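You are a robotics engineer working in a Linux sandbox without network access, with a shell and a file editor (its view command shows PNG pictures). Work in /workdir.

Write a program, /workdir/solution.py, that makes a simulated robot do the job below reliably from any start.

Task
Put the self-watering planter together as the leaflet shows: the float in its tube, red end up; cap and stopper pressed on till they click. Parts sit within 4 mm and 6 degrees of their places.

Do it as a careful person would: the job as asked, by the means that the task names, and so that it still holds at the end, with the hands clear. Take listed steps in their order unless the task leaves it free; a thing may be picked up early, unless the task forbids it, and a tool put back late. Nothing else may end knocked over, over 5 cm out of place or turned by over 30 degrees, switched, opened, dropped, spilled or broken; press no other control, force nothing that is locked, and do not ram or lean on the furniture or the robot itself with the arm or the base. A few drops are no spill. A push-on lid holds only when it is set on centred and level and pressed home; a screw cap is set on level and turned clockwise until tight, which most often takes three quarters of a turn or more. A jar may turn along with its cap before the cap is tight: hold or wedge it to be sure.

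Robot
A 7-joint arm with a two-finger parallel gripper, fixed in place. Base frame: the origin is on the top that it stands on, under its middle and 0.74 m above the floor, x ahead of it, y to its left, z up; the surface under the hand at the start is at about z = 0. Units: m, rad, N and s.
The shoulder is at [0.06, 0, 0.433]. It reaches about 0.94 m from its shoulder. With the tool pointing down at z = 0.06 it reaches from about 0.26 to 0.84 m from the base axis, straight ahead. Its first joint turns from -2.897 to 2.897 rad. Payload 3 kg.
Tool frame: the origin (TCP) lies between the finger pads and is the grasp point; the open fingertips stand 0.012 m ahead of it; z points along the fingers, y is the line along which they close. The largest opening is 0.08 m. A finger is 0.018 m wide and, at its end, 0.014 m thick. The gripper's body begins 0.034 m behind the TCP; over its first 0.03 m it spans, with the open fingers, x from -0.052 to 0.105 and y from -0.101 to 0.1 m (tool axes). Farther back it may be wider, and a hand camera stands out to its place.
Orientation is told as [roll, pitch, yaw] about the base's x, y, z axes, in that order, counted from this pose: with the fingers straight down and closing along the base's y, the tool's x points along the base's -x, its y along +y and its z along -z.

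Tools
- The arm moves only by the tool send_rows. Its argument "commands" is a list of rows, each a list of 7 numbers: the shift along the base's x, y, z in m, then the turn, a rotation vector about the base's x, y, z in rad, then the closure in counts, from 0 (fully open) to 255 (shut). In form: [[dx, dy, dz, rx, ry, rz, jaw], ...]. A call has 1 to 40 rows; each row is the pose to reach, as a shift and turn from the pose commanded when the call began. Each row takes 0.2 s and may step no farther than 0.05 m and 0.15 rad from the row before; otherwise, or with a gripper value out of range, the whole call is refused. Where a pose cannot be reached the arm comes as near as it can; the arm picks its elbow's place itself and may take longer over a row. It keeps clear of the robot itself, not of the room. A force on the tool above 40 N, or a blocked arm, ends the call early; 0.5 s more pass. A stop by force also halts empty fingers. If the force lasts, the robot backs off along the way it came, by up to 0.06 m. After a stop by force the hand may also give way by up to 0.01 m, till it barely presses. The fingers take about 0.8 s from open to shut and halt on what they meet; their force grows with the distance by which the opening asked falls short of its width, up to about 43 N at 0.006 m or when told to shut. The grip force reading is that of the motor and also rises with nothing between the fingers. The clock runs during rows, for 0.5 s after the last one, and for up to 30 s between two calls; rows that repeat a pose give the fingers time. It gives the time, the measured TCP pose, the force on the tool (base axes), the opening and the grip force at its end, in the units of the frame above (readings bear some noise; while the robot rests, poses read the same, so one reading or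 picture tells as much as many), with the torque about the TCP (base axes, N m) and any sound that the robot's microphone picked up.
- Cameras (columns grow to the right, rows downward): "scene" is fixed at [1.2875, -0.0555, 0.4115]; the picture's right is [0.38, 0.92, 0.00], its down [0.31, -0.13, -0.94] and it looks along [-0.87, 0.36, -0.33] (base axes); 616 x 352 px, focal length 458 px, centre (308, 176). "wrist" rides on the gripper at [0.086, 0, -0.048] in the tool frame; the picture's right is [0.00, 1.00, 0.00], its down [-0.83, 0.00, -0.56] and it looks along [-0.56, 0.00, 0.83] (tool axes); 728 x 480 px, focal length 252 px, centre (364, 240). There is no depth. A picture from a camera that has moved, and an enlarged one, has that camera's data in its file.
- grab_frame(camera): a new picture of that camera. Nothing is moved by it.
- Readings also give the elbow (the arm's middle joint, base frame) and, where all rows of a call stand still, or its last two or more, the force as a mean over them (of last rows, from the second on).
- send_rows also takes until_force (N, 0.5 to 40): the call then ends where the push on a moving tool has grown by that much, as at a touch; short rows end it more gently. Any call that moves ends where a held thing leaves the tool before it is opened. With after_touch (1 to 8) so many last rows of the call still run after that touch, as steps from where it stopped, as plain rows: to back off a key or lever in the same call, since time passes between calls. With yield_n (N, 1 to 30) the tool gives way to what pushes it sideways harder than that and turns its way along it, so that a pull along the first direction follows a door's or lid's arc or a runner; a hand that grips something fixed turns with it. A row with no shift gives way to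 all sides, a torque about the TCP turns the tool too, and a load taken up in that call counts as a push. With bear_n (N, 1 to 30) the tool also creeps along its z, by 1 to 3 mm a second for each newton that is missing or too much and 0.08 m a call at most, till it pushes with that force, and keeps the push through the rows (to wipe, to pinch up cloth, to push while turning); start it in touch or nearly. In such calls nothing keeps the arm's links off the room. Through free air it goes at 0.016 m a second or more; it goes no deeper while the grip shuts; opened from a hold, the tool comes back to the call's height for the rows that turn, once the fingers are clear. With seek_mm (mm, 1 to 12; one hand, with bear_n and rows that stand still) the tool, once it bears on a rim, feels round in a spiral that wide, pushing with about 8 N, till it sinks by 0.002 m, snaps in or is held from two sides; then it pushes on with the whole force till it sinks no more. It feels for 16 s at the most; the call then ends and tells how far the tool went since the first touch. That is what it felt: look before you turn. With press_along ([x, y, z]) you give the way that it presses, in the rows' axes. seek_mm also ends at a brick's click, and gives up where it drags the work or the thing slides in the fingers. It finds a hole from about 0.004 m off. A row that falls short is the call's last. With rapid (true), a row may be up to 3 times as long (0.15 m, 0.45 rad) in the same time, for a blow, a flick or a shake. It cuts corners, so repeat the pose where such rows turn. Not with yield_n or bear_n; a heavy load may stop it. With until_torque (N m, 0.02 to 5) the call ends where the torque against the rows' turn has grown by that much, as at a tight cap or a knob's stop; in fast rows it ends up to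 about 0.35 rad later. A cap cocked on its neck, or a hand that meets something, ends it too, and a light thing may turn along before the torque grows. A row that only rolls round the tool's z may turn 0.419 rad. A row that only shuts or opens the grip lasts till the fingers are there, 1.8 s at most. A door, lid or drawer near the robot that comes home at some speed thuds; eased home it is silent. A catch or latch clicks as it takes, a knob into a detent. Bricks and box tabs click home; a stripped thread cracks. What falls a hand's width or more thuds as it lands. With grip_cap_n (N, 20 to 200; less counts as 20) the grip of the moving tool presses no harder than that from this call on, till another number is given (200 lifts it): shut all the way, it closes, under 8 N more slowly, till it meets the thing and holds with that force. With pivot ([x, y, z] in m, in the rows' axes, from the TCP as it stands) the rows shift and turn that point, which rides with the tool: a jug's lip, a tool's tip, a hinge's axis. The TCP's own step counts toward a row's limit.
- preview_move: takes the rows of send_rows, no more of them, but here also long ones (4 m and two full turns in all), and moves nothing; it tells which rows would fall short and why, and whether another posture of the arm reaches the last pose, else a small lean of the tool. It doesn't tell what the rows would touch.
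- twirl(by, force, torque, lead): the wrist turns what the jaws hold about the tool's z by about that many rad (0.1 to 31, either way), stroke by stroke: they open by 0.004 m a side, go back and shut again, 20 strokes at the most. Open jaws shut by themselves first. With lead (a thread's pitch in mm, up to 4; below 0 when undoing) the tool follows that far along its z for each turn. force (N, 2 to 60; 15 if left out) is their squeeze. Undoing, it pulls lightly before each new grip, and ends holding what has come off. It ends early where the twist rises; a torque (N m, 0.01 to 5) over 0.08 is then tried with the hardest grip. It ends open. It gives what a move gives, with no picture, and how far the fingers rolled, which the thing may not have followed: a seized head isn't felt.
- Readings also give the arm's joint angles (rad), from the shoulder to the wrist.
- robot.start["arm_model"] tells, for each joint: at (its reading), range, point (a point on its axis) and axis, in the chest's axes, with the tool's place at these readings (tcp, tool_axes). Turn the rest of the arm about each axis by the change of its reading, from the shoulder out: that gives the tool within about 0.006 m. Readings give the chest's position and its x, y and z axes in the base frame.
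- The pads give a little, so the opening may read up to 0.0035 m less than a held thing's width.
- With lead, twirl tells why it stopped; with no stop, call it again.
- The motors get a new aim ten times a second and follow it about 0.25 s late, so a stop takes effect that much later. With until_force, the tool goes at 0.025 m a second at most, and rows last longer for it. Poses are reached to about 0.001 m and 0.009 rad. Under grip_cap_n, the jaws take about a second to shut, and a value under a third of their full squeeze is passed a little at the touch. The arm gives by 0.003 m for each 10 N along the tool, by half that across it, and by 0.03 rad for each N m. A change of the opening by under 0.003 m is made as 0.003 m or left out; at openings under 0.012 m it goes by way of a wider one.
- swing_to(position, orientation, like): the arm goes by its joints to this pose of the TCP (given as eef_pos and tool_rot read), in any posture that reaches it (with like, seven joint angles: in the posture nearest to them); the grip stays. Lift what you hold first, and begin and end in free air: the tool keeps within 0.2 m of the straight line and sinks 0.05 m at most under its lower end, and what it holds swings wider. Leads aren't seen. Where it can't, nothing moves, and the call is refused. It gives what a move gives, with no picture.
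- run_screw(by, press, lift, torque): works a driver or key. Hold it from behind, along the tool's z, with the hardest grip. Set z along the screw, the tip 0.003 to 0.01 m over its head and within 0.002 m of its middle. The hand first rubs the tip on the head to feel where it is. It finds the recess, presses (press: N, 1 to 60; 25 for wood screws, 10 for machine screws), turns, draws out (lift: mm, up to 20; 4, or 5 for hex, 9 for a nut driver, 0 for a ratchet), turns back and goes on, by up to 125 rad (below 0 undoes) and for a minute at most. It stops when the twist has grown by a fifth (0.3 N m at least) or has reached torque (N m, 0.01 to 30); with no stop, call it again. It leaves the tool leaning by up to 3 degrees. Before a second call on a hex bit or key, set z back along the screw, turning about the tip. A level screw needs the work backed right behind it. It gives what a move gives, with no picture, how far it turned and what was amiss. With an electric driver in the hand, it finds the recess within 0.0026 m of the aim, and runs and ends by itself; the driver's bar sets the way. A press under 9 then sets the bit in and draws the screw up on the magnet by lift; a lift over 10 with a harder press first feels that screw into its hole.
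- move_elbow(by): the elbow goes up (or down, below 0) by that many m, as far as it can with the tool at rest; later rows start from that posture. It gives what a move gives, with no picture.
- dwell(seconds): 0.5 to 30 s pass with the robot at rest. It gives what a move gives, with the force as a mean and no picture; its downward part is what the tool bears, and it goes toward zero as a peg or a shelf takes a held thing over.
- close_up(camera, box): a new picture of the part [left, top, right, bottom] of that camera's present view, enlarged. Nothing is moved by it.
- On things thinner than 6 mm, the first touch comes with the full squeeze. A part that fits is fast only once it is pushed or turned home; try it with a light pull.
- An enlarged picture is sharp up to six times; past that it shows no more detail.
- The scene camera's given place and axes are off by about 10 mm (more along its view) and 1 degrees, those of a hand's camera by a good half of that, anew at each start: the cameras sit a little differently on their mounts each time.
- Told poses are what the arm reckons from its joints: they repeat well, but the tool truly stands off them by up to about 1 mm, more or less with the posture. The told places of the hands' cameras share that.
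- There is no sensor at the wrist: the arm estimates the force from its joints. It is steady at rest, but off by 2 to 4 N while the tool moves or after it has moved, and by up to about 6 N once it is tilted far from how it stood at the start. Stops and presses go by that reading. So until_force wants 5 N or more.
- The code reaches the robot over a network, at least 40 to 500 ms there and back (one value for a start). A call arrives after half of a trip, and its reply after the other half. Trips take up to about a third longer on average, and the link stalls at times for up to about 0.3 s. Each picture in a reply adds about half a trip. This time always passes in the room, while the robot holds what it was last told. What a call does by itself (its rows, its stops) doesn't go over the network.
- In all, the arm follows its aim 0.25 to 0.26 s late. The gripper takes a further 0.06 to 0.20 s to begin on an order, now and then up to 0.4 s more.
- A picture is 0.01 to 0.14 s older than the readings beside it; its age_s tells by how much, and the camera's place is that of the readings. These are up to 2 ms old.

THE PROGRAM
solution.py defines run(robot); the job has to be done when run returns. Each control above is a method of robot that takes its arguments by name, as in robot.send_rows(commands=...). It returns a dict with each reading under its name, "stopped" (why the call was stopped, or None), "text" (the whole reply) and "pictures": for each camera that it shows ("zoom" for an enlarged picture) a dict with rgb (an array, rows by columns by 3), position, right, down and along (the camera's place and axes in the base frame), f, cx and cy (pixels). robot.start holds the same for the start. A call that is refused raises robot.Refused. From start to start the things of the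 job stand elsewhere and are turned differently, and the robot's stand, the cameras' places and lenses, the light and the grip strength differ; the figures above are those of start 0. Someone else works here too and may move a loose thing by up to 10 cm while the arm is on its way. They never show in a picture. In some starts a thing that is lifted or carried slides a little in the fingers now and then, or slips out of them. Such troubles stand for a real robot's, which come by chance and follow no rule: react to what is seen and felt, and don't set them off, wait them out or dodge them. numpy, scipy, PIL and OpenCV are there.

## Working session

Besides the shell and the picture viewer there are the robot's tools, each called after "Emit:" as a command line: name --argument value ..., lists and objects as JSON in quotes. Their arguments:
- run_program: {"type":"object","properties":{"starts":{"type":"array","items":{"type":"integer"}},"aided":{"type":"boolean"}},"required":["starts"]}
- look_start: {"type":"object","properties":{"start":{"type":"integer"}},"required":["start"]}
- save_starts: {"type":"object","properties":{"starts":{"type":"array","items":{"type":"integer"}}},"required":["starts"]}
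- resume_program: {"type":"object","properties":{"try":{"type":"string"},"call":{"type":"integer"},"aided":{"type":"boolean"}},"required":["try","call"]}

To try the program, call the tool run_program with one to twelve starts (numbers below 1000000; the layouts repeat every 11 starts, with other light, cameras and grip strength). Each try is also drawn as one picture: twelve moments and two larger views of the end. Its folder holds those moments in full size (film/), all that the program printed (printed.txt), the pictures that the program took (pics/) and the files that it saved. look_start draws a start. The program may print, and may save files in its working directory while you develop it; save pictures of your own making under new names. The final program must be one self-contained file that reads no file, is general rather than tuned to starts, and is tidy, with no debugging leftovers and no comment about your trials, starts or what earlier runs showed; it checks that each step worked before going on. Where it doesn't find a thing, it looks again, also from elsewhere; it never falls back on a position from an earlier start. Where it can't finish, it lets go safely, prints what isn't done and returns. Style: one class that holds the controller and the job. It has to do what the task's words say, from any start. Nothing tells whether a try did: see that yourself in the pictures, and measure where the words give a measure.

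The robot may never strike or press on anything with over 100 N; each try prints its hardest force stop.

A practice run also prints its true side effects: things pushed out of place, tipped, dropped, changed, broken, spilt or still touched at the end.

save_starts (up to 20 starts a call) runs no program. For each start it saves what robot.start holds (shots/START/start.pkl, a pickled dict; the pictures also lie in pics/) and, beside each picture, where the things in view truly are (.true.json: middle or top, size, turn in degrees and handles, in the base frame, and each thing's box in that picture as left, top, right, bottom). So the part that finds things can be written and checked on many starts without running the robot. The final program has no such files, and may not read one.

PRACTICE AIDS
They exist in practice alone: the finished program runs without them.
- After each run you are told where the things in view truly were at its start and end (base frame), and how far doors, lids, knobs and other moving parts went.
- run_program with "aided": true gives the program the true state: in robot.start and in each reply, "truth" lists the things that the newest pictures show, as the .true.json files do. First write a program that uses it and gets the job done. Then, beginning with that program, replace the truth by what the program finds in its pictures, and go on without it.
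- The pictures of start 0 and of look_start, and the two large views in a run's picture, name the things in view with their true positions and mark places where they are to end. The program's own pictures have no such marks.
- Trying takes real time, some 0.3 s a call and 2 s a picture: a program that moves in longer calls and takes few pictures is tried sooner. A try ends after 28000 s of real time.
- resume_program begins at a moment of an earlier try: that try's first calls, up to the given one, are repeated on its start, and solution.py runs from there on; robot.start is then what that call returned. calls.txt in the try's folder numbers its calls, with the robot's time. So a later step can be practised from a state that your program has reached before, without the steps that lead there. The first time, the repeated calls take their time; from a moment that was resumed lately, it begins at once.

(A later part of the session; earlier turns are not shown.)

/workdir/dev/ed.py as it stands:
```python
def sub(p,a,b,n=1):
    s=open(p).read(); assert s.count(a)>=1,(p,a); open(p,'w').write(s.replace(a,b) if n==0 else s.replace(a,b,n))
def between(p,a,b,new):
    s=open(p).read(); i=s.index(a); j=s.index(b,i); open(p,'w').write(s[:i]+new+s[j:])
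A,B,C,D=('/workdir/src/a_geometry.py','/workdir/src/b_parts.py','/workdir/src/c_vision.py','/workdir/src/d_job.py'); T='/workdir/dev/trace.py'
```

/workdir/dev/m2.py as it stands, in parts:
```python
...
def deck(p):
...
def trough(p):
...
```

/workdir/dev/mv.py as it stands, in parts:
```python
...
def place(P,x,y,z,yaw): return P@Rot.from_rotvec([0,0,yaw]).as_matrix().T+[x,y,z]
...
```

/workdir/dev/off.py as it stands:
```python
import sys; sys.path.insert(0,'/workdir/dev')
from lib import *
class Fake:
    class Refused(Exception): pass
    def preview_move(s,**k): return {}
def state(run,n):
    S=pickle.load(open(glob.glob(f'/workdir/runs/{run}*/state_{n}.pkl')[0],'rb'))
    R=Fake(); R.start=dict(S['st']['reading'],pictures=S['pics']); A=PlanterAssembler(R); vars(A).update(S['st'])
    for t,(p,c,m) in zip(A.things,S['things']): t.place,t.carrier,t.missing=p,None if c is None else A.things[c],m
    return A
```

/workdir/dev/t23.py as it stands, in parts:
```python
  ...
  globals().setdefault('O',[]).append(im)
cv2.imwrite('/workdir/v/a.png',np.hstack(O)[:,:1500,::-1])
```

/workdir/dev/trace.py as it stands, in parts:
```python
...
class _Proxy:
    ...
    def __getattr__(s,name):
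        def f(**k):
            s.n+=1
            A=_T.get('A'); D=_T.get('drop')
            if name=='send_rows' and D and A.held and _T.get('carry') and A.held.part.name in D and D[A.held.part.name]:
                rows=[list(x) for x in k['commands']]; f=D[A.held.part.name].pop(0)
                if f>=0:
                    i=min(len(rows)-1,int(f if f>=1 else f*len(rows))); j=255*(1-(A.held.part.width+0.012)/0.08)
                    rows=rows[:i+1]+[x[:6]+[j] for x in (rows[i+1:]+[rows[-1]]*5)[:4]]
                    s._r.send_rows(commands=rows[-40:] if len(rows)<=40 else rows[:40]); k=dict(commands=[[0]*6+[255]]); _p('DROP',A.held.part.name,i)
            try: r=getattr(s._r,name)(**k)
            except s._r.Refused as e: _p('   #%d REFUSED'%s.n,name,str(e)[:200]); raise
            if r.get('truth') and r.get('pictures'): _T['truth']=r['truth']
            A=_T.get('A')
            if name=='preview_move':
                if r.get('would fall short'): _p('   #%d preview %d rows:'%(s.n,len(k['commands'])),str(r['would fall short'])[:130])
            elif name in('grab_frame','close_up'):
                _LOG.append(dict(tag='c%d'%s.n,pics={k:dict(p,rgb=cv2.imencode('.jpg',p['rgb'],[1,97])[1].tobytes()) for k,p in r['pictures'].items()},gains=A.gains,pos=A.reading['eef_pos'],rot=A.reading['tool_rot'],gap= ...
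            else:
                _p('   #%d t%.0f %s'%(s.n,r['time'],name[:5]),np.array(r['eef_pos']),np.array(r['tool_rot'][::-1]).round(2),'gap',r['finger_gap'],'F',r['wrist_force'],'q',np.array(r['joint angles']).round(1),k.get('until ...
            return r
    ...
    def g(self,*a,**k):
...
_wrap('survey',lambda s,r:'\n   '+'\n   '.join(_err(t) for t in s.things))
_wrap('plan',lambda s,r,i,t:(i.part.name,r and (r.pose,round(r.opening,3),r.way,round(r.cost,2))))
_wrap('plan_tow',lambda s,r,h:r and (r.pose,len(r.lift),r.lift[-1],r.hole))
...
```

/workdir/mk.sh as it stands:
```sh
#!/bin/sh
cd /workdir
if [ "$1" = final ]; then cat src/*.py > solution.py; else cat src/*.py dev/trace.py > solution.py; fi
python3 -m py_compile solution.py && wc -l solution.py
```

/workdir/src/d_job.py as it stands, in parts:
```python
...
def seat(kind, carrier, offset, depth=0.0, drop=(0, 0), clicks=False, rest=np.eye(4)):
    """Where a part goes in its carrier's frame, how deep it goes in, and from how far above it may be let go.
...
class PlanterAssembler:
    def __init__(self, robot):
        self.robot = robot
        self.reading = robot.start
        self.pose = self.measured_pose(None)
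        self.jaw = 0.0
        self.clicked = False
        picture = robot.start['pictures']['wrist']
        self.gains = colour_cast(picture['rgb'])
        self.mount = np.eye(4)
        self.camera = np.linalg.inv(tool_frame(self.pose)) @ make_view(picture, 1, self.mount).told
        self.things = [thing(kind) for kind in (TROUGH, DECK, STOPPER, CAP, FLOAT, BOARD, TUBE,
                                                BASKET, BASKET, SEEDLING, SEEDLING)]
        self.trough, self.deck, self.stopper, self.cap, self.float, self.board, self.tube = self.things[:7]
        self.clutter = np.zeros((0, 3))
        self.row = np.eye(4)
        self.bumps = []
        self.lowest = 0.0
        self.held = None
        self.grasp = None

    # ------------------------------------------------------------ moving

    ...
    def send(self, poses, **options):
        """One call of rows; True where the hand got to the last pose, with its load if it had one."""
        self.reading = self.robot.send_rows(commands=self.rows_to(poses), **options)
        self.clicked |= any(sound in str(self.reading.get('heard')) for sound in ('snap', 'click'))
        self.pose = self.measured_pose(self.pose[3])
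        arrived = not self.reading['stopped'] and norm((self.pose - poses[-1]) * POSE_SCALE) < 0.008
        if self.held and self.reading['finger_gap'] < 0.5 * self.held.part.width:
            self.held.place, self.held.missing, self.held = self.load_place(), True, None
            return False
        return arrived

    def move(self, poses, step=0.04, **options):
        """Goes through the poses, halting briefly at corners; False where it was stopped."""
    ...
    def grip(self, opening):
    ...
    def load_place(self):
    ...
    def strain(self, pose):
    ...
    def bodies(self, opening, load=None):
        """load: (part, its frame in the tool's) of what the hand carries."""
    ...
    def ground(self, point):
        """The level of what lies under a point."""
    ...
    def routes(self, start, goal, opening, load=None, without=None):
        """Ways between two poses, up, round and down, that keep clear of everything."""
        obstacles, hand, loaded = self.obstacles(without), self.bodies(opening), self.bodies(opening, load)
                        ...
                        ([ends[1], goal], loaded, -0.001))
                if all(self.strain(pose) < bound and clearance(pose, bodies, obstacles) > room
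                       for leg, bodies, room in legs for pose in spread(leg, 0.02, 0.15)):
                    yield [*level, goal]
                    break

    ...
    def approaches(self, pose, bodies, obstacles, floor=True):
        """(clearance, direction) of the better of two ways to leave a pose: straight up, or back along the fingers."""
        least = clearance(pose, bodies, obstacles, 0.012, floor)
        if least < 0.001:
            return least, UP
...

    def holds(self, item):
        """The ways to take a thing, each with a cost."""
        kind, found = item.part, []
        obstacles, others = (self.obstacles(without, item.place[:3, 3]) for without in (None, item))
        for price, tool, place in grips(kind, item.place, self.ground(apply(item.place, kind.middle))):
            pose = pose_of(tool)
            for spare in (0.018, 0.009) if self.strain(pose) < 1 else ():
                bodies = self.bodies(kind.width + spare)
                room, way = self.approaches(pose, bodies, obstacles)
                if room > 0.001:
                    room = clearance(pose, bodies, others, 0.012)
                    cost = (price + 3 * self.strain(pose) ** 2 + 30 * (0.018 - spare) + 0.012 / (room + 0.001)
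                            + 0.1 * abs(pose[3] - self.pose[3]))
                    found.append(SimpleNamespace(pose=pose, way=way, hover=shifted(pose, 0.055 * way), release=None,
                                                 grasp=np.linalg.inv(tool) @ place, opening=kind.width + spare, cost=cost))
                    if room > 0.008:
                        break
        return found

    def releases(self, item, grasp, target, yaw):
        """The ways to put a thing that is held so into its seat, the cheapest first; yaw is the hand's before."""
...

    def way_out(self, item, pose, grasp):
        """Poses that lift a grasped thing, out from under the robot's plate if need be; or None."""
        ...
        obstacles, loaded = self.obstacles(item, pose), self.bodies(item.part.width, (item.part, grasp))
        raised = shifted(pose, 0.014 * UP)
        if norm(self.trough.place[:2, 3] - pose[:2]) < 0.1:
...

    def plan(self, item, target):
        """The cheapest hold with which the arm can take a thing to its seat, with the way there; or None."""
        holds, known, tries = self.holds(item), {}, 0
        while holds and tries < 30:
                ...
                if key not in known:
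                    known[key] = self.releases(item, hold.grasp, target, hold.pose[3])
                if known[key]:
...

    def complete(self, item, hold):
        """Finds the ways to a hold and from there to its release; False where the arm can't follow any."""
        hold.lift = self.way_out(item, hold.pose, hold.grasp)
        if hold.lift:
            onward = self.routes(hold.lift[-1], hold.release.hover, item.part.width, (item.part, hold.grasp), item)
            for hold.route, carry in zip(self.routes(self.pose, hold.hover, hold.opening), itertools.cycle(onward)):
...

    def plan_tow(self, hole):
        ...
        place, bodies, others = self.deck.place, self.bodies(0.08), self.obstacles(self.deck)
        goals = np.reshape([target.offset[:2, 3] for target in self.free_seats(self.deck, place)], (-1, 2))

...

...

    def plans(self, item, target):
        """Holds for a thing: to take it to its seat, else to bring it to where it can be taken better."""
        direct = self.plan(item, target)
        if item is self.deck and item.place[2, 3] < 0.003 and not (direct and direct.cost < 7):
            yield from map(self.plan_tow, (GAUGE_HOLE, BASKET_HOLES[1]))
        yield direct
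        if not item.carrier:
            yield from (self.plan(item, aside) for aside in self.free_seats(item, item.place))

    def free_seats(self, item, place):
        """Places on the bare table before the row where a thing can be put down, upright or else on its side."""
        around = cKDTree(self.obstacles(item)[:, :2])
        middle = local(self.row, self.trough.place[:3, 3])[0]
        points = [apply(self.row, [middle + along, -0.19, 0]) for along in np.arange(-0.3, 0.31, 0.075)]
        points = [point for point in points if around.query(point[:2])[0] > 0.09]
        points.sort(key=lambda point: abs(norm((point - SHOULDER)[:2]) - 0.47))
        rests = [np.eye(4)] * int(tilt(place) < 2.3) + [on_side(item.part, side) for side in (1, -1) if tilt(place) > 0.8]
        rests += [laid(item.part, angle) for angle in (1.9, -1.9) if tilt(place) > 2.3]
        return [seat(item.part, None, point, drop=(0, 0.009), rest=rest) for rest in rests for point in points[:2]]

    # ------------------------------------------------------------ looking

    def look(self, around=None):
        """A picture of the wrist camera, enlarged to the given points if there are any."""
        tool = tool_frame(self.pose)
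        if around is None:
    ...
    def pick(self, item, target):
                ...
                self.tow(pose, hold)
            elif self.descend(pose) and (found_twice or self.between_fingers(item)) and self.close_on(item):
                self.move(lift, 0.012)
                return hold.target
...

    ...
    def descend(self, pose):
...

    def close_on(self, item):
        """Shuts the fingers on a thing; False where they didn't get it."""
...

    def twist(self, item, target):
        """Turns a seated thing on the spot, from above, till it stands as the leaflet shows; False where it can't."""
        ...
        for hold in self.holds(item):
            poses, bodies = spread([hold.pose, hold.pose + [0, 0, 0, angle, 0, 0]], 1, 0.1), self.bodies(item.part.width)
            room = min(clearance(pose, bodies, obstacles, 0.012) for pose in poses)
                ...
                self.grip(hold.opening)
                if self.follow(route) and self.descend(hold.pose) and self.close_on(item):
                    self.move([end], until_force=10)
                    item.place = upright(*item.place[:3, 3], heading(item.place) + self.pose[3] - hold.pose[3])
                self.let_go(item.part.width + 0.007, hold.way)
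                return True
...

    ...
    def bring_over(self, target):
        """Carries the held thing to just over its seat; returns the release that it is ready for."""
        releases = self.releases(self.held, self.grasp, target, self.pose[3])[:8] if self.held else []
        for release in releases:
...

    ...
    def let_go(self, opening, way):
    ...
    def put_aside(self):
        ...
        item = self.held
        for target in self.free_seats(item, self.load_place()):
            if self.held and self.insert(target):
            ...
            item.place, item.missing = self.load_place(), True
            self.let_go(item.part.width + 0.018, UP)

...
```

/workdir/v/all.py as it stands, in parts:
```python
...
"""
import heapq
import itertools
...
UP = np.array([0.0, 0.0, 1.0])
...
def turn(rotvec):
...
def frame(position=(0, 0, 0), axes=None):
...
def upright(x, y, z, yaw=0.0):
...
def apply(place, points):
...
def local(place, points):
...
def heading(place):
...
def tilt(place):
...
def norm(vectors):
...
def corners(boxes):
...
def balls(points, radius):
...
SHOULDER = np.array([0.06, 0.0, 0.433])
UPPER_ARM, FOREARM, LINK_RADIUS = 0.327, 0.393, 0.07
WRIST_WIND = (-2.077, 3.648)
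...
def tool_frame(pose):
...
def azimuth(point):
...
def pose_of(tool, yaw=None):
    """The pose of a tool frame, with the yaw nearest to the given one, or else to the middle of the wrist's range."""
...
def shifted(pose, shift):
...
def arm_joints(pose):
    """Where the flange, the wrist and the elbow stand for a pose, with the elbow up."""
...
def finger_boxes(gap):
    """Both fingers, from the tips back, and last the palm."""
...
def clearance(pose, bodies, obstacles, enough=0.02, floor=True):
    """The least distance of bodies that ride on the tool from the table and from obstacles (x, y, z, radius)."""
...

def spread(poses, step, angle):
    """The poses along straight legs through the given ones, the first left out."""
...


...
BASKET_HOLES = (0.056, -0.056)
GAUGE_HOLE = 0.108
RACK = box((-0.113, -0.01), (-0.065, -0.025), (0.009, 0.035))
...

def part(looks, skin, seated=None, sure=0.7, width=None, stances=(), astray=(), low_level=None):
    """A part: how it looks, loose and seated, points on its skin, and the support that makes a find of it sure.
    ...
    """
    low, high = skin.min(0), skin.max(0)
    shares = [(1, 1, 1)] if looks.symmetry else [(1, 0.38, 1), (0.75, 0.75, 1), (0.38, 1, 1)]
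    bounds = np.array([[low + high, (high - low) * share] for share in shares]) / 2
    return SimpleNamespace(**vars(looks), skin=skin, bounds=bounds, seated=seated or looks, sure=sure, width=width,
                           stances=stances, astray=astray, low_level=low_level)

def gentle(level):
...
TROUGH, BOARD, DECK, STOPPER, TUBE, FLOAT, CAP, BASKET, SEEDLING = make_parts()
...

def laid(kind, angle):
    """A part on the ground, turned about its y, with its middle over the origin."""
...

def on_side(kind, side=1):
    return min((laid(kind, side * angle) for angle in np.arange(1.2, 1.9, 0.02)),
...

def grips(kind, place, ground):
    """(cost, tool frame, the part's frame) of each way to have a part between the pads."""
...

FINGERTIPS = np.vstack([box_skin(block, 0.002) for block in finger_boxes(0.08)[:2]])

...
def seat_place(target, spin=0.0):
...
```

```bash
cd /workdir; rm -rf src_029; cp -r src src_029; python3 - <<'E'
exec(open('dev/ed.py').read())
# ---- geometry: the wrist
sub(A,"UPPER_ARM, FOREARM, LINK_RADIUS = 0.327, 0.393, 0.07","UPPER_ARM, FOREARM, LINK_RADIUS, WRIST_RADIUS = 0.327, 0.393, 0.07, 0.09")
sub(A,"def spread(poses, step, angle):",'''def wrist_clearance(pose, obstacles):
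    """The least distance of the forearm's lower end from the table and from obstacles."""
    wrist = arm_joints(pose)[1]
    near = obstacles[obstacles[:, 2] > wrist[2] - 2 * WRIST_RADIUS]
    return (norm(near[:, :3] - wrist) - near[:, 3]).min(initial=wrist[2]) - WRIST_RADIUS


def spread(poses, step, angle):''')
# ---- parts
between(B,"def part(looks, skin","    low, high = skin.min(0)",'''def part(looks, skin, seated=None, sure=0.7, stances=(), astray=(), low_level=None):
    """A part: how it looks, loose and seated, points on its skin, and the support that makes a find of it sure.

    stances are the hand's (cost, lean, level of the fingertips over the foot) in taking it.
    astray are other looks that it has away from the board; at low_level it can be taken as well when it lies.
    """
''')
sub(B,"""sure=sure, width=width,
                           stances=stances, astray""","""sure=sure,
                           stances=stances, astray""")
import re
s=open(B).read(); s=re.sub(r" width=0\.\d+,","",s); open(B,'w').write(s)
sub(B,"sure=0.72, stances=gentle(0.038))","sure=0.72, stances=gentle(0.038), low_level=0.01)")
between(B,"def grips(kind, place, ground):","FINGERTIPS =",'''def girth(kind, level):
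    """How wide a part is for pads whose tips are at that level over its foot."""
    return 2 * norm(kind.skin[abs(kind.skin[:, 2] - level - 0.009) < 0.009, :2]).max()


def grips_across(kind, place):
    """(cost, tool frame, the part's frame, width) of the ways to take a part by its sides."""
    spins, stances = np.arange(48) * np.pi / 24, kind.stances
    if tilt(place) > 0.3:
        levels = enumerate(filter(None, (kind.stances[0][2], kind.low_level)))
        stances = [(0.6 * abs(lean) + rank, lean, level) for rank, level in levels for lean in np.arange(-3.1, 3.15, 0.1)]
        if tilt(place) < 2.8:
            spins = np.arctan2(place[2, 1], place[2, 0]) + np.array([0, np.pi])
    for (cost, lean, level), spin in itertools.product(stances, spins):
        height = level + max(0.012 * np.cos(lean) + 0.009 * abs(np.sin(lean)), 0.006)
        spun = place @ upright(0, 0, 0, spin)
        tool = spun @ tool_frame(np.array([0.003 * (kind is SEEDLING) * np.sin(lean), 0, height, 0, lean, 0]))
        yield cost, tool, place if kind.symmetry else spun, girth(kind, level)


def grips_along(kind, place):
    """The same for taking a short part that lies on its side by its ends."""
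    radius, length = kind.skin.max(0)[[0, 2]]
    spun = place @ upright(0, 0, 0, np.arctan2(place[2, 1], place[2, 0]))
    for side, lean in itertools.product((1, -1), np.arange(-0.3, 0.7, 0.15)) if length < 0.05 else ():
        above = frame((radius / 2, 0, length / 2), np.array([[0, 0, 1], [-side, 0, 0], [0, -side, 0]]))
        yield 3 + abs(lean), spun @ above @ tool_frame(np.array([0, 0, 0, 0, lean, 0])), spun, length


def grips(kind, place, ground):
    """The ways to have a part between the pads. A lying one may be met askew: the closing pads then square it."""
    lying = 1.1 < tilt(place) < 2.0
    for cost, tool, held, width in [*grips_across(kind, place), *(grips_along(kind, place) if lying else ())]:
        tool[2, 3] += max(0, ground + 0.002 - apply(tool, corners(finger_boxes(width)[:2]))[:, 2].min())
        for skew in ((0, 0.2, -0.2, 0.4, -0.4) if lying else (0,)) if tool[2, 2] < -0.6 else ():
            yield SimpleNamespace(cost=cost + 15 * skew ** 2, pose=pose_of(frame(tool[:3, 3], turn(skew * UP) @ tool[:3, :3])),
                                  grasp=np.linalg.inv(tool) @ held, width=width,
                                  span=width / np.cos(skew) + 0.021 * abs(np.tan(skew)))


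''')
# ---- job
sub(D,"        self.grasp = None\n","        self.grasp = None\n        self.width = None\n")
sub(D,"< 0.5 * self.held.part.width:","< 0.5 * self.width:")
sub(D,"""                if all(self.strain(pose) < bound and clearance(pose, bodies, obstacles) > room
""","""                if all(self.strain(pose) < bound and clearance(pose, bodies, obstacles) > room
                       and wrist_clearance(pose, obstacles) > 0
""")
sub(D,"least = clearance(pose, bodies, obstacles, 0.012, floor)\n","least = min(clearance(pose, bodies, obstacles, 0.012, floor), wrist_clearance(pose, obstacles))\n")
between(D,"    def holds(self, item):","    def releases(",'''    def holds(self, item):
        """The ways to take a thing, each with a cost."""
        kind, found = item.part, []
        obstacles, others = (self.obstacles(without, item.place[:3, 3]) for without in (None, item))
        for hold in grips(kind, item.place, self.ground(apply(item.place, kind.middle))):
            effort = self.strain(hold.pose)
            for spare in (0.018, 0.009) if effort < 1 else ():
                opening = min(hold.span + spare, 0.08)
                room, way = self.approaches(hold.pose, self.bodies(opening), obstacles)
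                if room > 0.001:
                    room = clearance(hold.pose, self.bodies(opening), others, 0.012)
                    cost = (hold.cost + 3 * effort ** 2 + 30 * (0.018 - spare) + 0.012 / (room + 0.001)
                            + 0.1 * abs(hold.pose[3] - self.pose[3]))
                    found.append(SimpleNamespace(**{**vars(hold), 'cost': cost}, opening=opening, way=way, release=None,
                                                 hover=shifted(hold.pose, 0.055 * way)))
                    if room > 0.008:
                        break
        return found

''')
sub(D,"def releases(self, item, grasp, target, yaw):","def releases(self, item, grasp, width, target, yaw):")
sub(D,"self.bodies(kind.width + spare)","self.bodies(width + spare)")
sub(D,"opening=kind.width + spare,","opening=width + spare,")
between(D,"    def way_out(","        raised =",'''    def way_out(self, item, hold):
        """Poses that lift a grasped thing, out from under the robot's plate if need be; or None."""
        pose = hold.pose
        if item.part is not DECK:
            return [shifted(pose, 0.035 * UP)]
        obstacles, loaded = self.obstacles(item, pose), self.bodies(hold.width, (item.part, hold.grasp))
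''')
sub(D,"self.releases(item, hold.grasp, target, hold.pose[3])","self.releases(item, hold.grasp, hold.width, target, hold.pose[3])")
sub(D,"self.way_out(item, hold.pose, hold.grasp)","self.way_out(item, hold)")
sub(D,"hold.release.hover, item.part.width, (item.part","hold.release.hover, hold.width, (item.part")
sub(D,"self.free_seats(self.deck, place)]","self.free_seats(self.deck)]")
between(D,"    def plans(self, item, target):","    # ------------------------------------------------------------ looking",'''    def plans(self, item, target):
        """Holds for a thing: to take it to its seat, if one is given, else to bring it to where it can be taken better."""
        holds = self.holds(item)
        direct = target and self.plan(item, target, holds)
        if item is self.deck and item.place[2, 3] < 0.003 and not (direct and direct.cost < 7):
            yield from map(self.plan_tow, (GAUGE_HOLE, BASKET_HOLES[1]))
        yield direct
        if not item.carrier:
            yield from (self.plan(item, aside, holds) for aside in self.free_seats(item))

    def free_seats(self, item):
        """Places on the bare table before the row to put a thing down: nearer to upright if it can be, else as it lay."""
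        around = cKDTree(self.obstacles(item)[:, :2])
        middle = local(self.row, self.trough.place[:3, 3])[0]
        points = [apply(self.row, [middle + along, -0.19, 0]) for along in np.arange(-0.3, 0.46, 0.075)]
        points = [point for point in points if around.query(point[:2])[0] > 0.09]
        points.sort(key=lambda point: abs(norm((point - SHOULDER)[:2]) - 0.47))
        rests = [np.eye(4)]
        if tilt(item.place) > 2.3:
            rests = [on_side(item.part, side) for side in (1, -1)] + [laid(item.part, angle) for angle in (1.9, -1.9)]
        if tilt(item.place) > 0.3:
            rests.append(grounded(item.part, item.place[:3, :3]))
        return [seat(item.part, None, point, drop=(0, 0.009), rest=rest) for rest in rests for point in points[:2]]

''')
sub(D,"def plan(self, item, target):","def plan(self, item, target, holds):")
sub(D,"holds, known, tries = self.holds(item), {}, 0","holds, known, tries = [copy.copy(hold) for hold in holds], {}, 0")
sub(A,"import heapq","import copy\nimport heapq")
between(B,"def laid(kind, angle):","def on_side",'''def grounded(kind, axes):
    """A part on the ground, turned so, with its middle over the origin."""
    return frame(np.r_[-(axes @ kind.skin.mean(0))[:2], -(kind.skin @ axes[2]).min()], axes)


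def laid(kind, angle):
    return grounded(kind, turn([0, angle, 0]))


''')
sub(D,"and self.close_on(item):\n                self.move(lift","and self.close_on(item, hold, pose):\n                self.move(lift")
between(D,"    def close_on(self, item):","    def twist(",'''    def close_on(self, item, hold, pose):
        """Shuts the fingers on a thing, near the pose of a hold; False where they didn't get it."""
        self.grip(0)
        if abs(self.reading['finger_gap'] + 0.0015 - hold.width) > 0.005:
            return False
        self.held, self.width = item, hold.width
        self.grasp = frame(local(tool_frame(self.pose), pose[:3]) * [1, 0, 1]) @ hold.grasp
        item.place = tool_frame(pose) @ hold.grasp
        return True

''')
sub(D,"1, 0.1), self.bodies(item.part.width)","1, 0.1), self.bodies(hold.width)")
sub(D,"self.descend(hold.pose) and self.close_on(item):","self.descend(hold.pose) and self.close_on(item, hold, hold.pose):")
sub(D,"self.let_go(item.part.width + 0.007, hold.way)","self.let_go(hold.width + 0.007, hold.way)")
sub(D,"self.releases(self.held, self.grasp, target,","self.releases(self.held, self.grasp, self.width, target,")
sub(D,"self.free_seats(item, self.load_place())","self.free_seats(item)")
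sub(D,"self.let_go(item.part.width + 0.018, UP)","self.let_go(self.width + 0.018, UP)")
sub(T,"lambda s,r,i,t:(i.part.name,r and (r.pose","lambda s,r,i,t,h:(i.part.name,r and (r.pose")
sub(T,"A.held.part.width+0.012","A.width+0.012")
E
grep -n "width" src/d_job.py | grep -v "hold.width\|self.width" ; ./mk.sh; for r in runs/0{18,20,27,28,29}*; do echo $r $(ls $r | grep state_ | sed 's/state_//; s/.pkl//' | sort -n); done
```

```text
202:    def releases(self, item, grasp, width, target, yaw):
213:                pose, bodies = shifted(home, drop * UP), self.bodies(width + spare)
221:                        found.append(SimpleNamespace(pose=pose, way=way, spin=spin, drop=drop, opening=width + spare,
1806 solution.py
runs/018_start10 27 50 69 86 103 127
runs/018_start2 27 56 76 93 110 128
runs/018_start3 27 44 63 80 97 115 132 149 166
runs/018_start5 27 58 84 101 118 136 153 170 187
runs/018_start6 27 44 63 80 97 114 148 171 188
runs/018_start9 27 50 69 86 103 127 161 178 195
runs/020_start2 27 44 64 81 98 120 137 154 171
runs/020_start7 24 41 60 77 94 112 129 146 163
runs/020_start8 27
runs/027_start8 27 126 145
runs/028_start8 145 168 185 202 219 236 263
runs/029_start0 27 84 218 289 330 378 469 586
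runs/029_start10 27 72 116 1060 1132 1149 1192
runs/029_start6 27 68 92 152 970 1017 1058 1075 1134
```

```bash
cd /workdir/dev; cat > bench.py <<'E'
from off import *
import collections
RUNS={'018_start3':[27,44,63,80,97,115,132,149,166],'018_start5':[27,58,84,101,118,136,153,170,187],'018_start6':[27,44,63,80,97,114,148,171,188],'018_start9':[27,50,69,86,103,127,161,178,195],
'020_start2':[27,44,64,81,98,120,137,154,171],'020_start7':[24,41,60,77,94,112,129,146,163],'028_start8':[None,None,145,168,185,202,219,236,263]}
def step(A,k):
    if k<5: return [seat(DECK,A.trough,(0,0,0.058),0.012),seat(STOPPER,A.deck,(0,0,0.015),0.009,clicks=True),seat(TUBE,A.deck,(GAUGE_HOLE,0,-0.0485),0.0535),seat(FLOAT,A.tube,(0,0,0.004),0.1,(0.027,0.045)),seat(CAP,A.tube,(0,0,0.094),0.01,clicks=True)][k]
    if k<7: return seat(BASKET,A.deck,(BASKET_HOLES[k-5],0,-0.03),0.035,(0,0.003))
    b=sorted((t for t in A.things if t.part is BASKET),key=lambda t:-local(A.deck.place,t.place[:3,3])[0])[k-7]
    return seat(SEEDLING,b,(0,0,0.004),0.042,(0,0.0045))
def setup(run,k):
    A=state(run,RUNS[run][k]); tg=step(A,k)
    it=min((o for o in A.things if o.part is tg.part and not o.carrier),key=lambda o:norm(o.place[:2,3]))
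    A.pose=np.r_[it.place[:2,3]*0.9,0.25,azimuth(it.place[:3,3])+1,0,0]; A.reading=dict(A.reading,finger_gap=0.08); A.held=None
    return A,it,tg
def scatter(A,it,tg,rng,mode):
    kind=it.part; p0=it.place[:3,3]; ob=A.obstacles(it); T=cKDTree(ob[:,:3])
    for _ in range(300):
        d=(seat_place(tg)[:3,3]-p0); p=p0+d/norm(d)*rng.uniform(0,0.05)+rng.normal(0,0.035,3); p[2]=0
        if abs(local(A.trough.place,p)[:2]/[0.14,0.055]).max()<1: continue
        rest=on_side(kind) if mode=='side' else laid(kind,np.pi) if mode=='inv' else np.eye(4)
        rest=grounded(kind,turn(UP*rng.uniform(0,6.3))@rest[:3,:3]@turn(UP*(rng.uniform(-0.7,0.7) if kind is SEEDLING and mode=='side' else 0)))
        if kind is SEEDLING and mode=='side': rest[2,3]=on_side(kind)[2,3]
        place=frame(p+A.ground(p)*UP)@rest
        S=apply(place,kind.skin); S=S[S[:,2]>0.0125]
        dd,i=T.query(S)
        if (dd-ob[i,3]*0.3).min()>0.0028 and not (abs(local(A.board.place,S)-RACK[0])<RACK[1]).all(1).any(): it.place=place; return
def solve(A,it,tg,log):
    for n in range(6):
        hold=next(filter(None,A.plans(it,tg)),None); who=it
        if hold is None:
            for who in A.hindrances(it):
                hold=next(filter(None,A.plans(who,None)),None)
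                if hold: break
            else: log.append('STUCK'); return False
        if hold.target is tg: log.append('seat%.0f(%.1f>%.1f)'%(hold.cost,hold.pose[4],hold.release.pose[4])); return True
        who.place=seat_place(hold.target,hold.release.spin)
        log.append(('' if who is it else who.part.name+':')+'aside%.1f(%.1f>%.1f)'%(tilt(who.place),hold.pose[4],hold.release.pose[4]))
        if 0.3<tilt(who.place)<2.3 and who.part is not SEEDLING: who.place=frame(apply(who.place,who.part.skin.mean(0))*[1,1,0])@upright(0,0,0,np.arctan2(who.place[1,2],who.place[0,2]))@on_side(who.part)
        A.pose=shifted(hold.release.hover,0.1*UP)
    return False
def case(k,seed,mode):
    rng=np.random.default_rng(seed*17+k); run=[r for r in RUNS if RUNS[r][k]]; run=run[seed%len(run)]
    A,it,tg=setup(run,k); scatter(A,it,tg,rng,mode); return run,A,it,tg
if __name__=='__main__':
    mode=sys.argv[1]; n=int(sys.argv[2])
    for k in map(int,sys.argv[3:]):
        for seed in range(n):
            run,A,it,tg=case(k,seed,mode); log=[]; t0=time.time(); at=local(A.board.place,apply(it.place,it.part.middle))[:2]; ax=np.degrees(heading(np.linalg.inv(A.board.place)@it.place@frame(axes=turn([0,-1.57,0]))))
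            ok=solve(A,it,tg,log); print(k,it.part.name,seed,run[4:],at,round(ax),'OK ' if ok else 'BAD',' '.join(log),'%.0fs'%(time.time()-t0),flush=True)
E
cd ..; python3 - <<'E'
exec(open('dev/ed.py').read())
sub(D,"    def free_seats(self, item):",'''    def hindrances(self, item):
        """The loose things near one, first those that are in the way of most of its grips."""
        near = [other for other in self.things if other is not item and other.part.stances and not other.carrier
                and not other.missing and norm(other.place[:3, 3] - item.place[:3, 3]) < 0.16]
        holds = [hold for hold in grips(item.part, item.place, self.ground(item.place[:3, 3])) if self.strain(hold.pose) < 1]

        def blocked(other):
            skin = balls(apply(other.place, other.part.skin), 0.0)
            return sum(clearance(hold.pose, self.bodies(hold.span + 0.009), skin, 0.012, False) < 0.002 for hold in holds)

        return sorted(filter(blocked, near), key=blocked, reverse=True)

    def free_seats(self, item):''')
E
cd dev; export OMP_NUM_THREADS=1; (python3 bench.py side 10 1 2 3 > ../v/b1.txt 2>&1 &  python3 bench.py side 10 5 6 7 8 > ../v/b2.txt 2>&1 & sleep 420); cat ../v/b1.txt ../v/b2.txt
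```

```text
1 stopper 0 start3 [ 0.105 -0.033] 113 BAD seedling:aside0.0(0.0>0.0) STUCK 3s
1 stopper 1 start5 [ 0.057 -0.024] 44 OK  seedling:aside0.0(0.0>0.0) aside1.6(-0.2>-0.2) seat6(0.4>-1.2) 10s
1 stopper 2 start6 [ 0.108 -0.004] 34 OK  seedling:aside0.0(0.0>0.0) aside1.6(0.1>0.1) seat6(0.4>-1.2) 14s
1 stopper 3 start9 [ 0.08  -0.045] -161 OK  seedling:aside0.0(0.0>0.0) aside1.6(0.3>0.3) seat9(0.4>-1.2) 12s
1 stopper 4 start2 [ 0.095 -0.056] -115 OK  seat7(-0.6>1.0) 2s
1 stopper 5 start7 [ 0.063 -0.022] 133 BAD seedling:aside0.0(0.0>0.0) seedling:aside0.0(0.0>0.0) cap:aside0.0(0.0>0.0) STUCK 37s
1 stopper 6 start3 [ 0.072 -0.067] 158 OK  seedling:aside0.0(0.0>0.0) aside1.6(0.3>0.3) seat7(0.4>-1.2) 9s
1 stopper 7 start5 [ 0.093 -0.037] -151 OK  seedling:aside0.0(0.0>0.0) aside1.6(0.3>0.3) seat8(0.4>-1.2) 10s
1 stopper 8 start6 [ 0.087 -0.066] 177 OK  aside1.6(-0.4>-0.4) seat6(0.9>-0.7) 10s
1 stopper 9 start9 [ 0.083 -0.048] 80 OK  seedling:aside0.0(0.0>0.0) aside1.6(-0.2>-0.2) seat6(0.4>-1.2) 9s
2 tube 0 start3 [-0.163 -0.077] -136 OK  seat4(-0.4>1.1) 4s
2 tube 1 start5 [-0.159 -0.066] -29 OK  basket:aside0.0(0.0>0.0) aside0.0(-0.5>1.0) seat1(0.0>0.0) 26s
2 tube 2 start6 [-0.131 -0.085] -86 OK  seat4(-0.4>1.1) 8s
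2 tube 3 start9 [-0.138 -0.044] -118 BAD float:aside0.0(0.0>0.0) basket:aside0.0(0.0>0.0) basket:aside0.0(-0.1>-0.1) seedling:aside0.0(0.8>0.8) STUCK 44s
2 tube 4 start2 [-0.143 -0.005] -93 BAD basket:aside0.0(0.0>0.0) basket:aside0.0(-0.1>-0.1) float:aside0.0(0.2>0.2) STUCK 95s
2 tube 5 start7 [-0.104 -0.093] 144 OK  aside1.5(-0.5>-0.5) seat3(0.3>-1.2) 11s
2 tube 6 start8 [-0.115 -0.007] 180 OK  basket:aside0.0(0.0>0.0) float:aside0.0(0.0>0.0) aside1.5(-0.1>-0.1) seat3(0.4>-1.1) 34s
2 tube 7 start3 [-0.153 -0.058] 96 OK  aside1.5(-0.2>-0.2) seat3(0.3>-1.2) 11s
2 tube 8 start5 [-0.138 -0.08 ] -48 OK  seat4(0.9>-0.6) 4s
2 tube 9 start6 [-0.153 -0.054] 89 OK  aside1.5(-0.5>-0.5) seat3(0.3>-1.2) 9s
3 float 0 start3 [ 0.011 -0.043] -105 OK  seat5(-0.5>1.1) 6s
3 float 1 start5 [-0.037 -0.132] 179 OK  seat7(-0.5>1.1) 12s
3 float 2 start6 [-0.048 -0.009] -176 BAD basket:aside0.0(0.0>0.0) basket:aside0.0(-0.1>-0.1) seedling:aside0.0(0.7>0.7) STUCK 37s
5 basket 0 start3 [-0.106  0.012] 18 BAD basket:aside0.0(-0.1>-0.1) STUCK 15s
5 basket 1 start5 [-0.152 -0.015] 166 BAD basket:aside0.0(-0.1>-0.1) STUCK 17s
5 basket 2 start6 [-0.107  0.042] -151 BAD basket:aside0.0(-0.1>-0.1) seedling:aside0.0(0.7>0.7) STUCK 42s
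5 basket 3 start9 [-0.116  0.089] -163 BAD basket:aside0.0(-0.1>-0.1) STUCK 24s
5 basket 4 start2 [-0.104  0.016] 12 BAD basket:aside0.0(-0.1>-0.1) STUCK 15s
5 basket 5 start7 [-0.132  0.031] -108 BAD basket:aside0.0(-0.1>-0.1) STUCK 23s
5 basket 6 start8 [-0.173  0.069] 132 BAD basket:aside0.0(-0.1>-0.1) STUCK 18s
5 basket 7 start3 [-0.112  0.014] 136 BAD basket:aside0.0(-0.1>-0.1) seedling:aside0.0(0.0>0.0) STUCK 41s
5 basket 8 start5 [-0.124  0.076] -79 BAD basket:aside0.0(-0.1>-0.1) STUCK 18s
5 basket 9 start6 [-0.144 -0.002] -128 BAD basket:aside0.0(-0.1>-0.1) STUCK 21s
6 basket 0 start3 [-0.027  0.092] -53 OK  seedling:aside0.0(0.0>0.0) aside0.0(-0.3>1.0) seat3(0.0>0.0) 29s
6 basket 1 start5 [-0.052  0.037] -124 OK  seat5(-0.5>0.8) 6s
6 basket 2 start6 [-0.094  0.015] -111 BAD seedling:aside0.0(0.7>0.7) STUCK 15s
6 basket 3 start9 [-0.041  0.079] 142 OK  seat4(0.7>-0.6) 10s
6 basket 4 start2 [-0.058  0.061] -156 OK  aside0.0(-0.2>1.1) seat3(0.0>0.0) 22s
6 basket 5 start7 [-0.076  0.024] -153 BAD seedling:aside0.0(0.7>0.7) STUCK 15s
6 basket 6 start8 [-0.025  0.079] 42 BAD seedling:aside0.0(0.0>0.0) seedling:aside0.0(0.8>0.8) STUCK 22s
6 basket 7 start3 [-0.038  0.044] -85 OK  seat6(-0.5>0.8) 7s
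6 basket 8 start5 [-0.11   0.035] -82 OK  seat4(-0.6>0.7) 11s
6 basket 9 start6 [-0.113  0.062] -3 OK  seat6(-0.5>0.8) 11s
7 seedling 0 start3 [0.019 0.026] 108 OK  aside0.0(-0.5>1.1) seat5(0.8>0.8) 18s
7 seedling 1 start5 [ 0.034 -0.007] -156 OK  seat10(0.4>-1.2) 8s
```

```bash
cd /workdir/dev; pkill -f bench.py; tail -n +24 ../v/b1.txt; tail -n +23 ../v/b2.txt; cat > t27.py <<'E'
from bench import *
def top(A,it,size=420):
    im=np.full((size,size,3),255,'u1'); c=apply(it.place,it.part.middle); R=A.board.place[:3,:3]
    def px(P): q=(P-c)@R; return np.c_[size/2+q[:,0]*1300,size/2-q[:,1]*1300].astype(int)
    ob=A.obstacles(it); ob=ob[np.argsort(ob[:,2])]
    for u,o in zip(px(ob[:,:3]),ob): cv2.circle(im,tuple(u.tolist()),2 if not o[3] else 6,(int(max(0,230-o[2]*2500)),int(max(0,220-o[2]*1500)),200 if not o[3] else 50),-1)
    for u in px(apply(it.place,it.part.skin)): cv2.circle(im,tuple(u.tolist()),1,(255,0,0),-1)
    return im
def diag(A,it,tg):
    G=list(grips(it.part,it.place,A.ground(apply(it.place,it.part.middle)))); ok=[g for g in G if A.strain(g.pose)<1]
    H=A.holds(it); out=[len(G),len(ok),len(H)]
    for t in [tg]+A.free_seats(it):
        out.append((round(tilt(t.rest),1),sum(bool(A.releases(it,h.grasp,h.width,t,0)) for h in H[::max(1,len(H)//6)])))
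    return out
if __name__=='__main__':
    ims=[]
    for a in sys.argv[2:]:
        k,seed=map(int,a.split(':')); run,A,it,tg=case(k,seed,sys.argv[1])
        for o in A.hindrances(it): o.missing=True
        print(a,diag(A,it,tg),flush=True); im=top(A,it); cv2.putText(im,a,(5,25),0,0.8,(0,0,0),2); ims.append(im)
    while len(ims)%4: ims.append(ims[0]*0)
    cv2.imwrite('/workdir/v/a.png',np.vstack([np.hstack(ims[i:i+4]) for i in range(0,len(ims),4)])[:,:,::-1])
E
time python3 t27.py side 1:0 1:5 2:3 2:4 3:2 5:0 5:1 5:2 5:3 5:5 5:6 5:8 5:9 6:2 6:5 6:6
```

```text
3 float 3 start9 [-0.143 -0.05 ] -82 OK  seat8(0.9>-0.7) 7s
3 float 4 start2 [-0.02  -0.094] 14 BAD basket:aside0.0(-0.1>-0.1) cap:aside0.0(-0.1>-0.1) STUCK 34s
3 float 5 start7 [-0.027 -0.094] -143 OK  seat7(-0.5>1.1) 9s
7 seedling 2 start6 [0.002 0.029] -54 OK  seedling:aside0.0(0.8>0.8) aside0.0(-0.5>1.1) seat5(0.8>0.8) 45s
7 seedling 3 start9 [ 0.029 -0.043] -55 OK  aside0.0(-0.5>1.1) seat5(0.8>0.8) 16s
7 seedling 4 start2 [0.029 0.097] 149 BAD seedling:aside0.0(0.8>0.8) STUCK 3s
1:0 [250, 17, 7, (np.float64(0.0), 0), (np.float64(0.0), 0), (np.float64(0.0), 0), (np.float64(1.6), 0), (np.float64(1.6), 0)]
1:5 [250, 218, 294, (np.float64(0.0), 1), (np.float64(0.0), 0), (np.float64(0.0), 0), (np.float64(1.6), 3), (np.float64(1.6), 3)]
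2:3 [380, 284, 0, (np.float64(0.0), 0), (np.float64(0.0), 0), (np.float64(0.0), 0), (np.float64(1.5), 0), (np.float64(1.5), 0)]
2:4 [380, 297, 0, (np.float64(0.0), 0), (np.float64(0.0), 0), (np.float64(0.0), 0), (np.float64(1.5), 0), (np.float64(1.5), 0)]
3:2 [380, 360, 0, (np.float64(0.0), 0), (np.float64(0.0), 0), (np.float64(0.0), 0), (np.float64(1.6), 0), (np.float64(1.6), 0)]
5:0 [450, 378, 3, (np.float64(0.0), 0), (np.float64(0.0), 0), (np.float64(0.0), 0), (np.float64(1.3), 0), (np.float64(1.3), 0)]
5:1 [450, 433, 21, (np.float64(0.0), 0), (np.float64(0.0), 0), (np.float64(0.0), 0), (np.float64(1.3), 0), (np.float64(1.3), 0)]
5:2 [450, 450, 281, (np.float64(0.0), 0), (np.float64(0.0), 0), (np.float64(0.0), 0), (np.float64(1.3), 0), (np.float64(1.3), 0)]
5:3 [450, 360, 123, (np.float64(0.0), 0), (np.float64(0.0), 0), (np.float64(0.0), 0), (np.float64(1.3), 0), (np.float64(1.3), 0)]
5:5 [450, 369, 148, (np.float64(0.0), 0), (np.float64(0.0), 0), (np.float64(0.0), 0), (np.float64(1.3), 0), (np.float64(1.3), 0)]
5:6 [450, 439, 14, (np.float64(0.0), 0), (np.float64(0.0), 0), (np.float64(0.0), 0), (np.float64(1.3), 0), (np.float64(1.3), 0)]
5:8 [450, 379, 40, (np.float64(0.0), 0), (np.float64(0.0), 0), (np.float64(0.0), 0), (np.float64(1.3), 0), (np.float64(1.3), 0)]
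5:9 [450, 396, 76, (np.float64(0.0), 0), (np.float64(0.0), 0), (np.float64(0.0), 0), (np.float64(1.3), 0), (np.float64(1.3), 0)]
6:2 [450, 364, 93, (np.float64(0.0), 0), (np.float64(0.0), 0), (np.float64(0.0), 0), (np.float64(1.3), 0), (np.float64(1.3), 0)]
6:5 [450, 442, 142, (np.float64(0.0), 0), (np.float64(0.0), 0), (np.float64(0.0), 0), (np.float64(1.3), 0), (np.float64(1.3), 0)]
6:6 [450, 309, 195, (np.float64(0.0), 0), (np.float64(0.0), 0), (np.float64(0.0), 0), (np.float64(1.3), 0), (np.float64(1.3), 0)]
real	1m39.971s
user	1m38.735s
sys	0m0.121s
```

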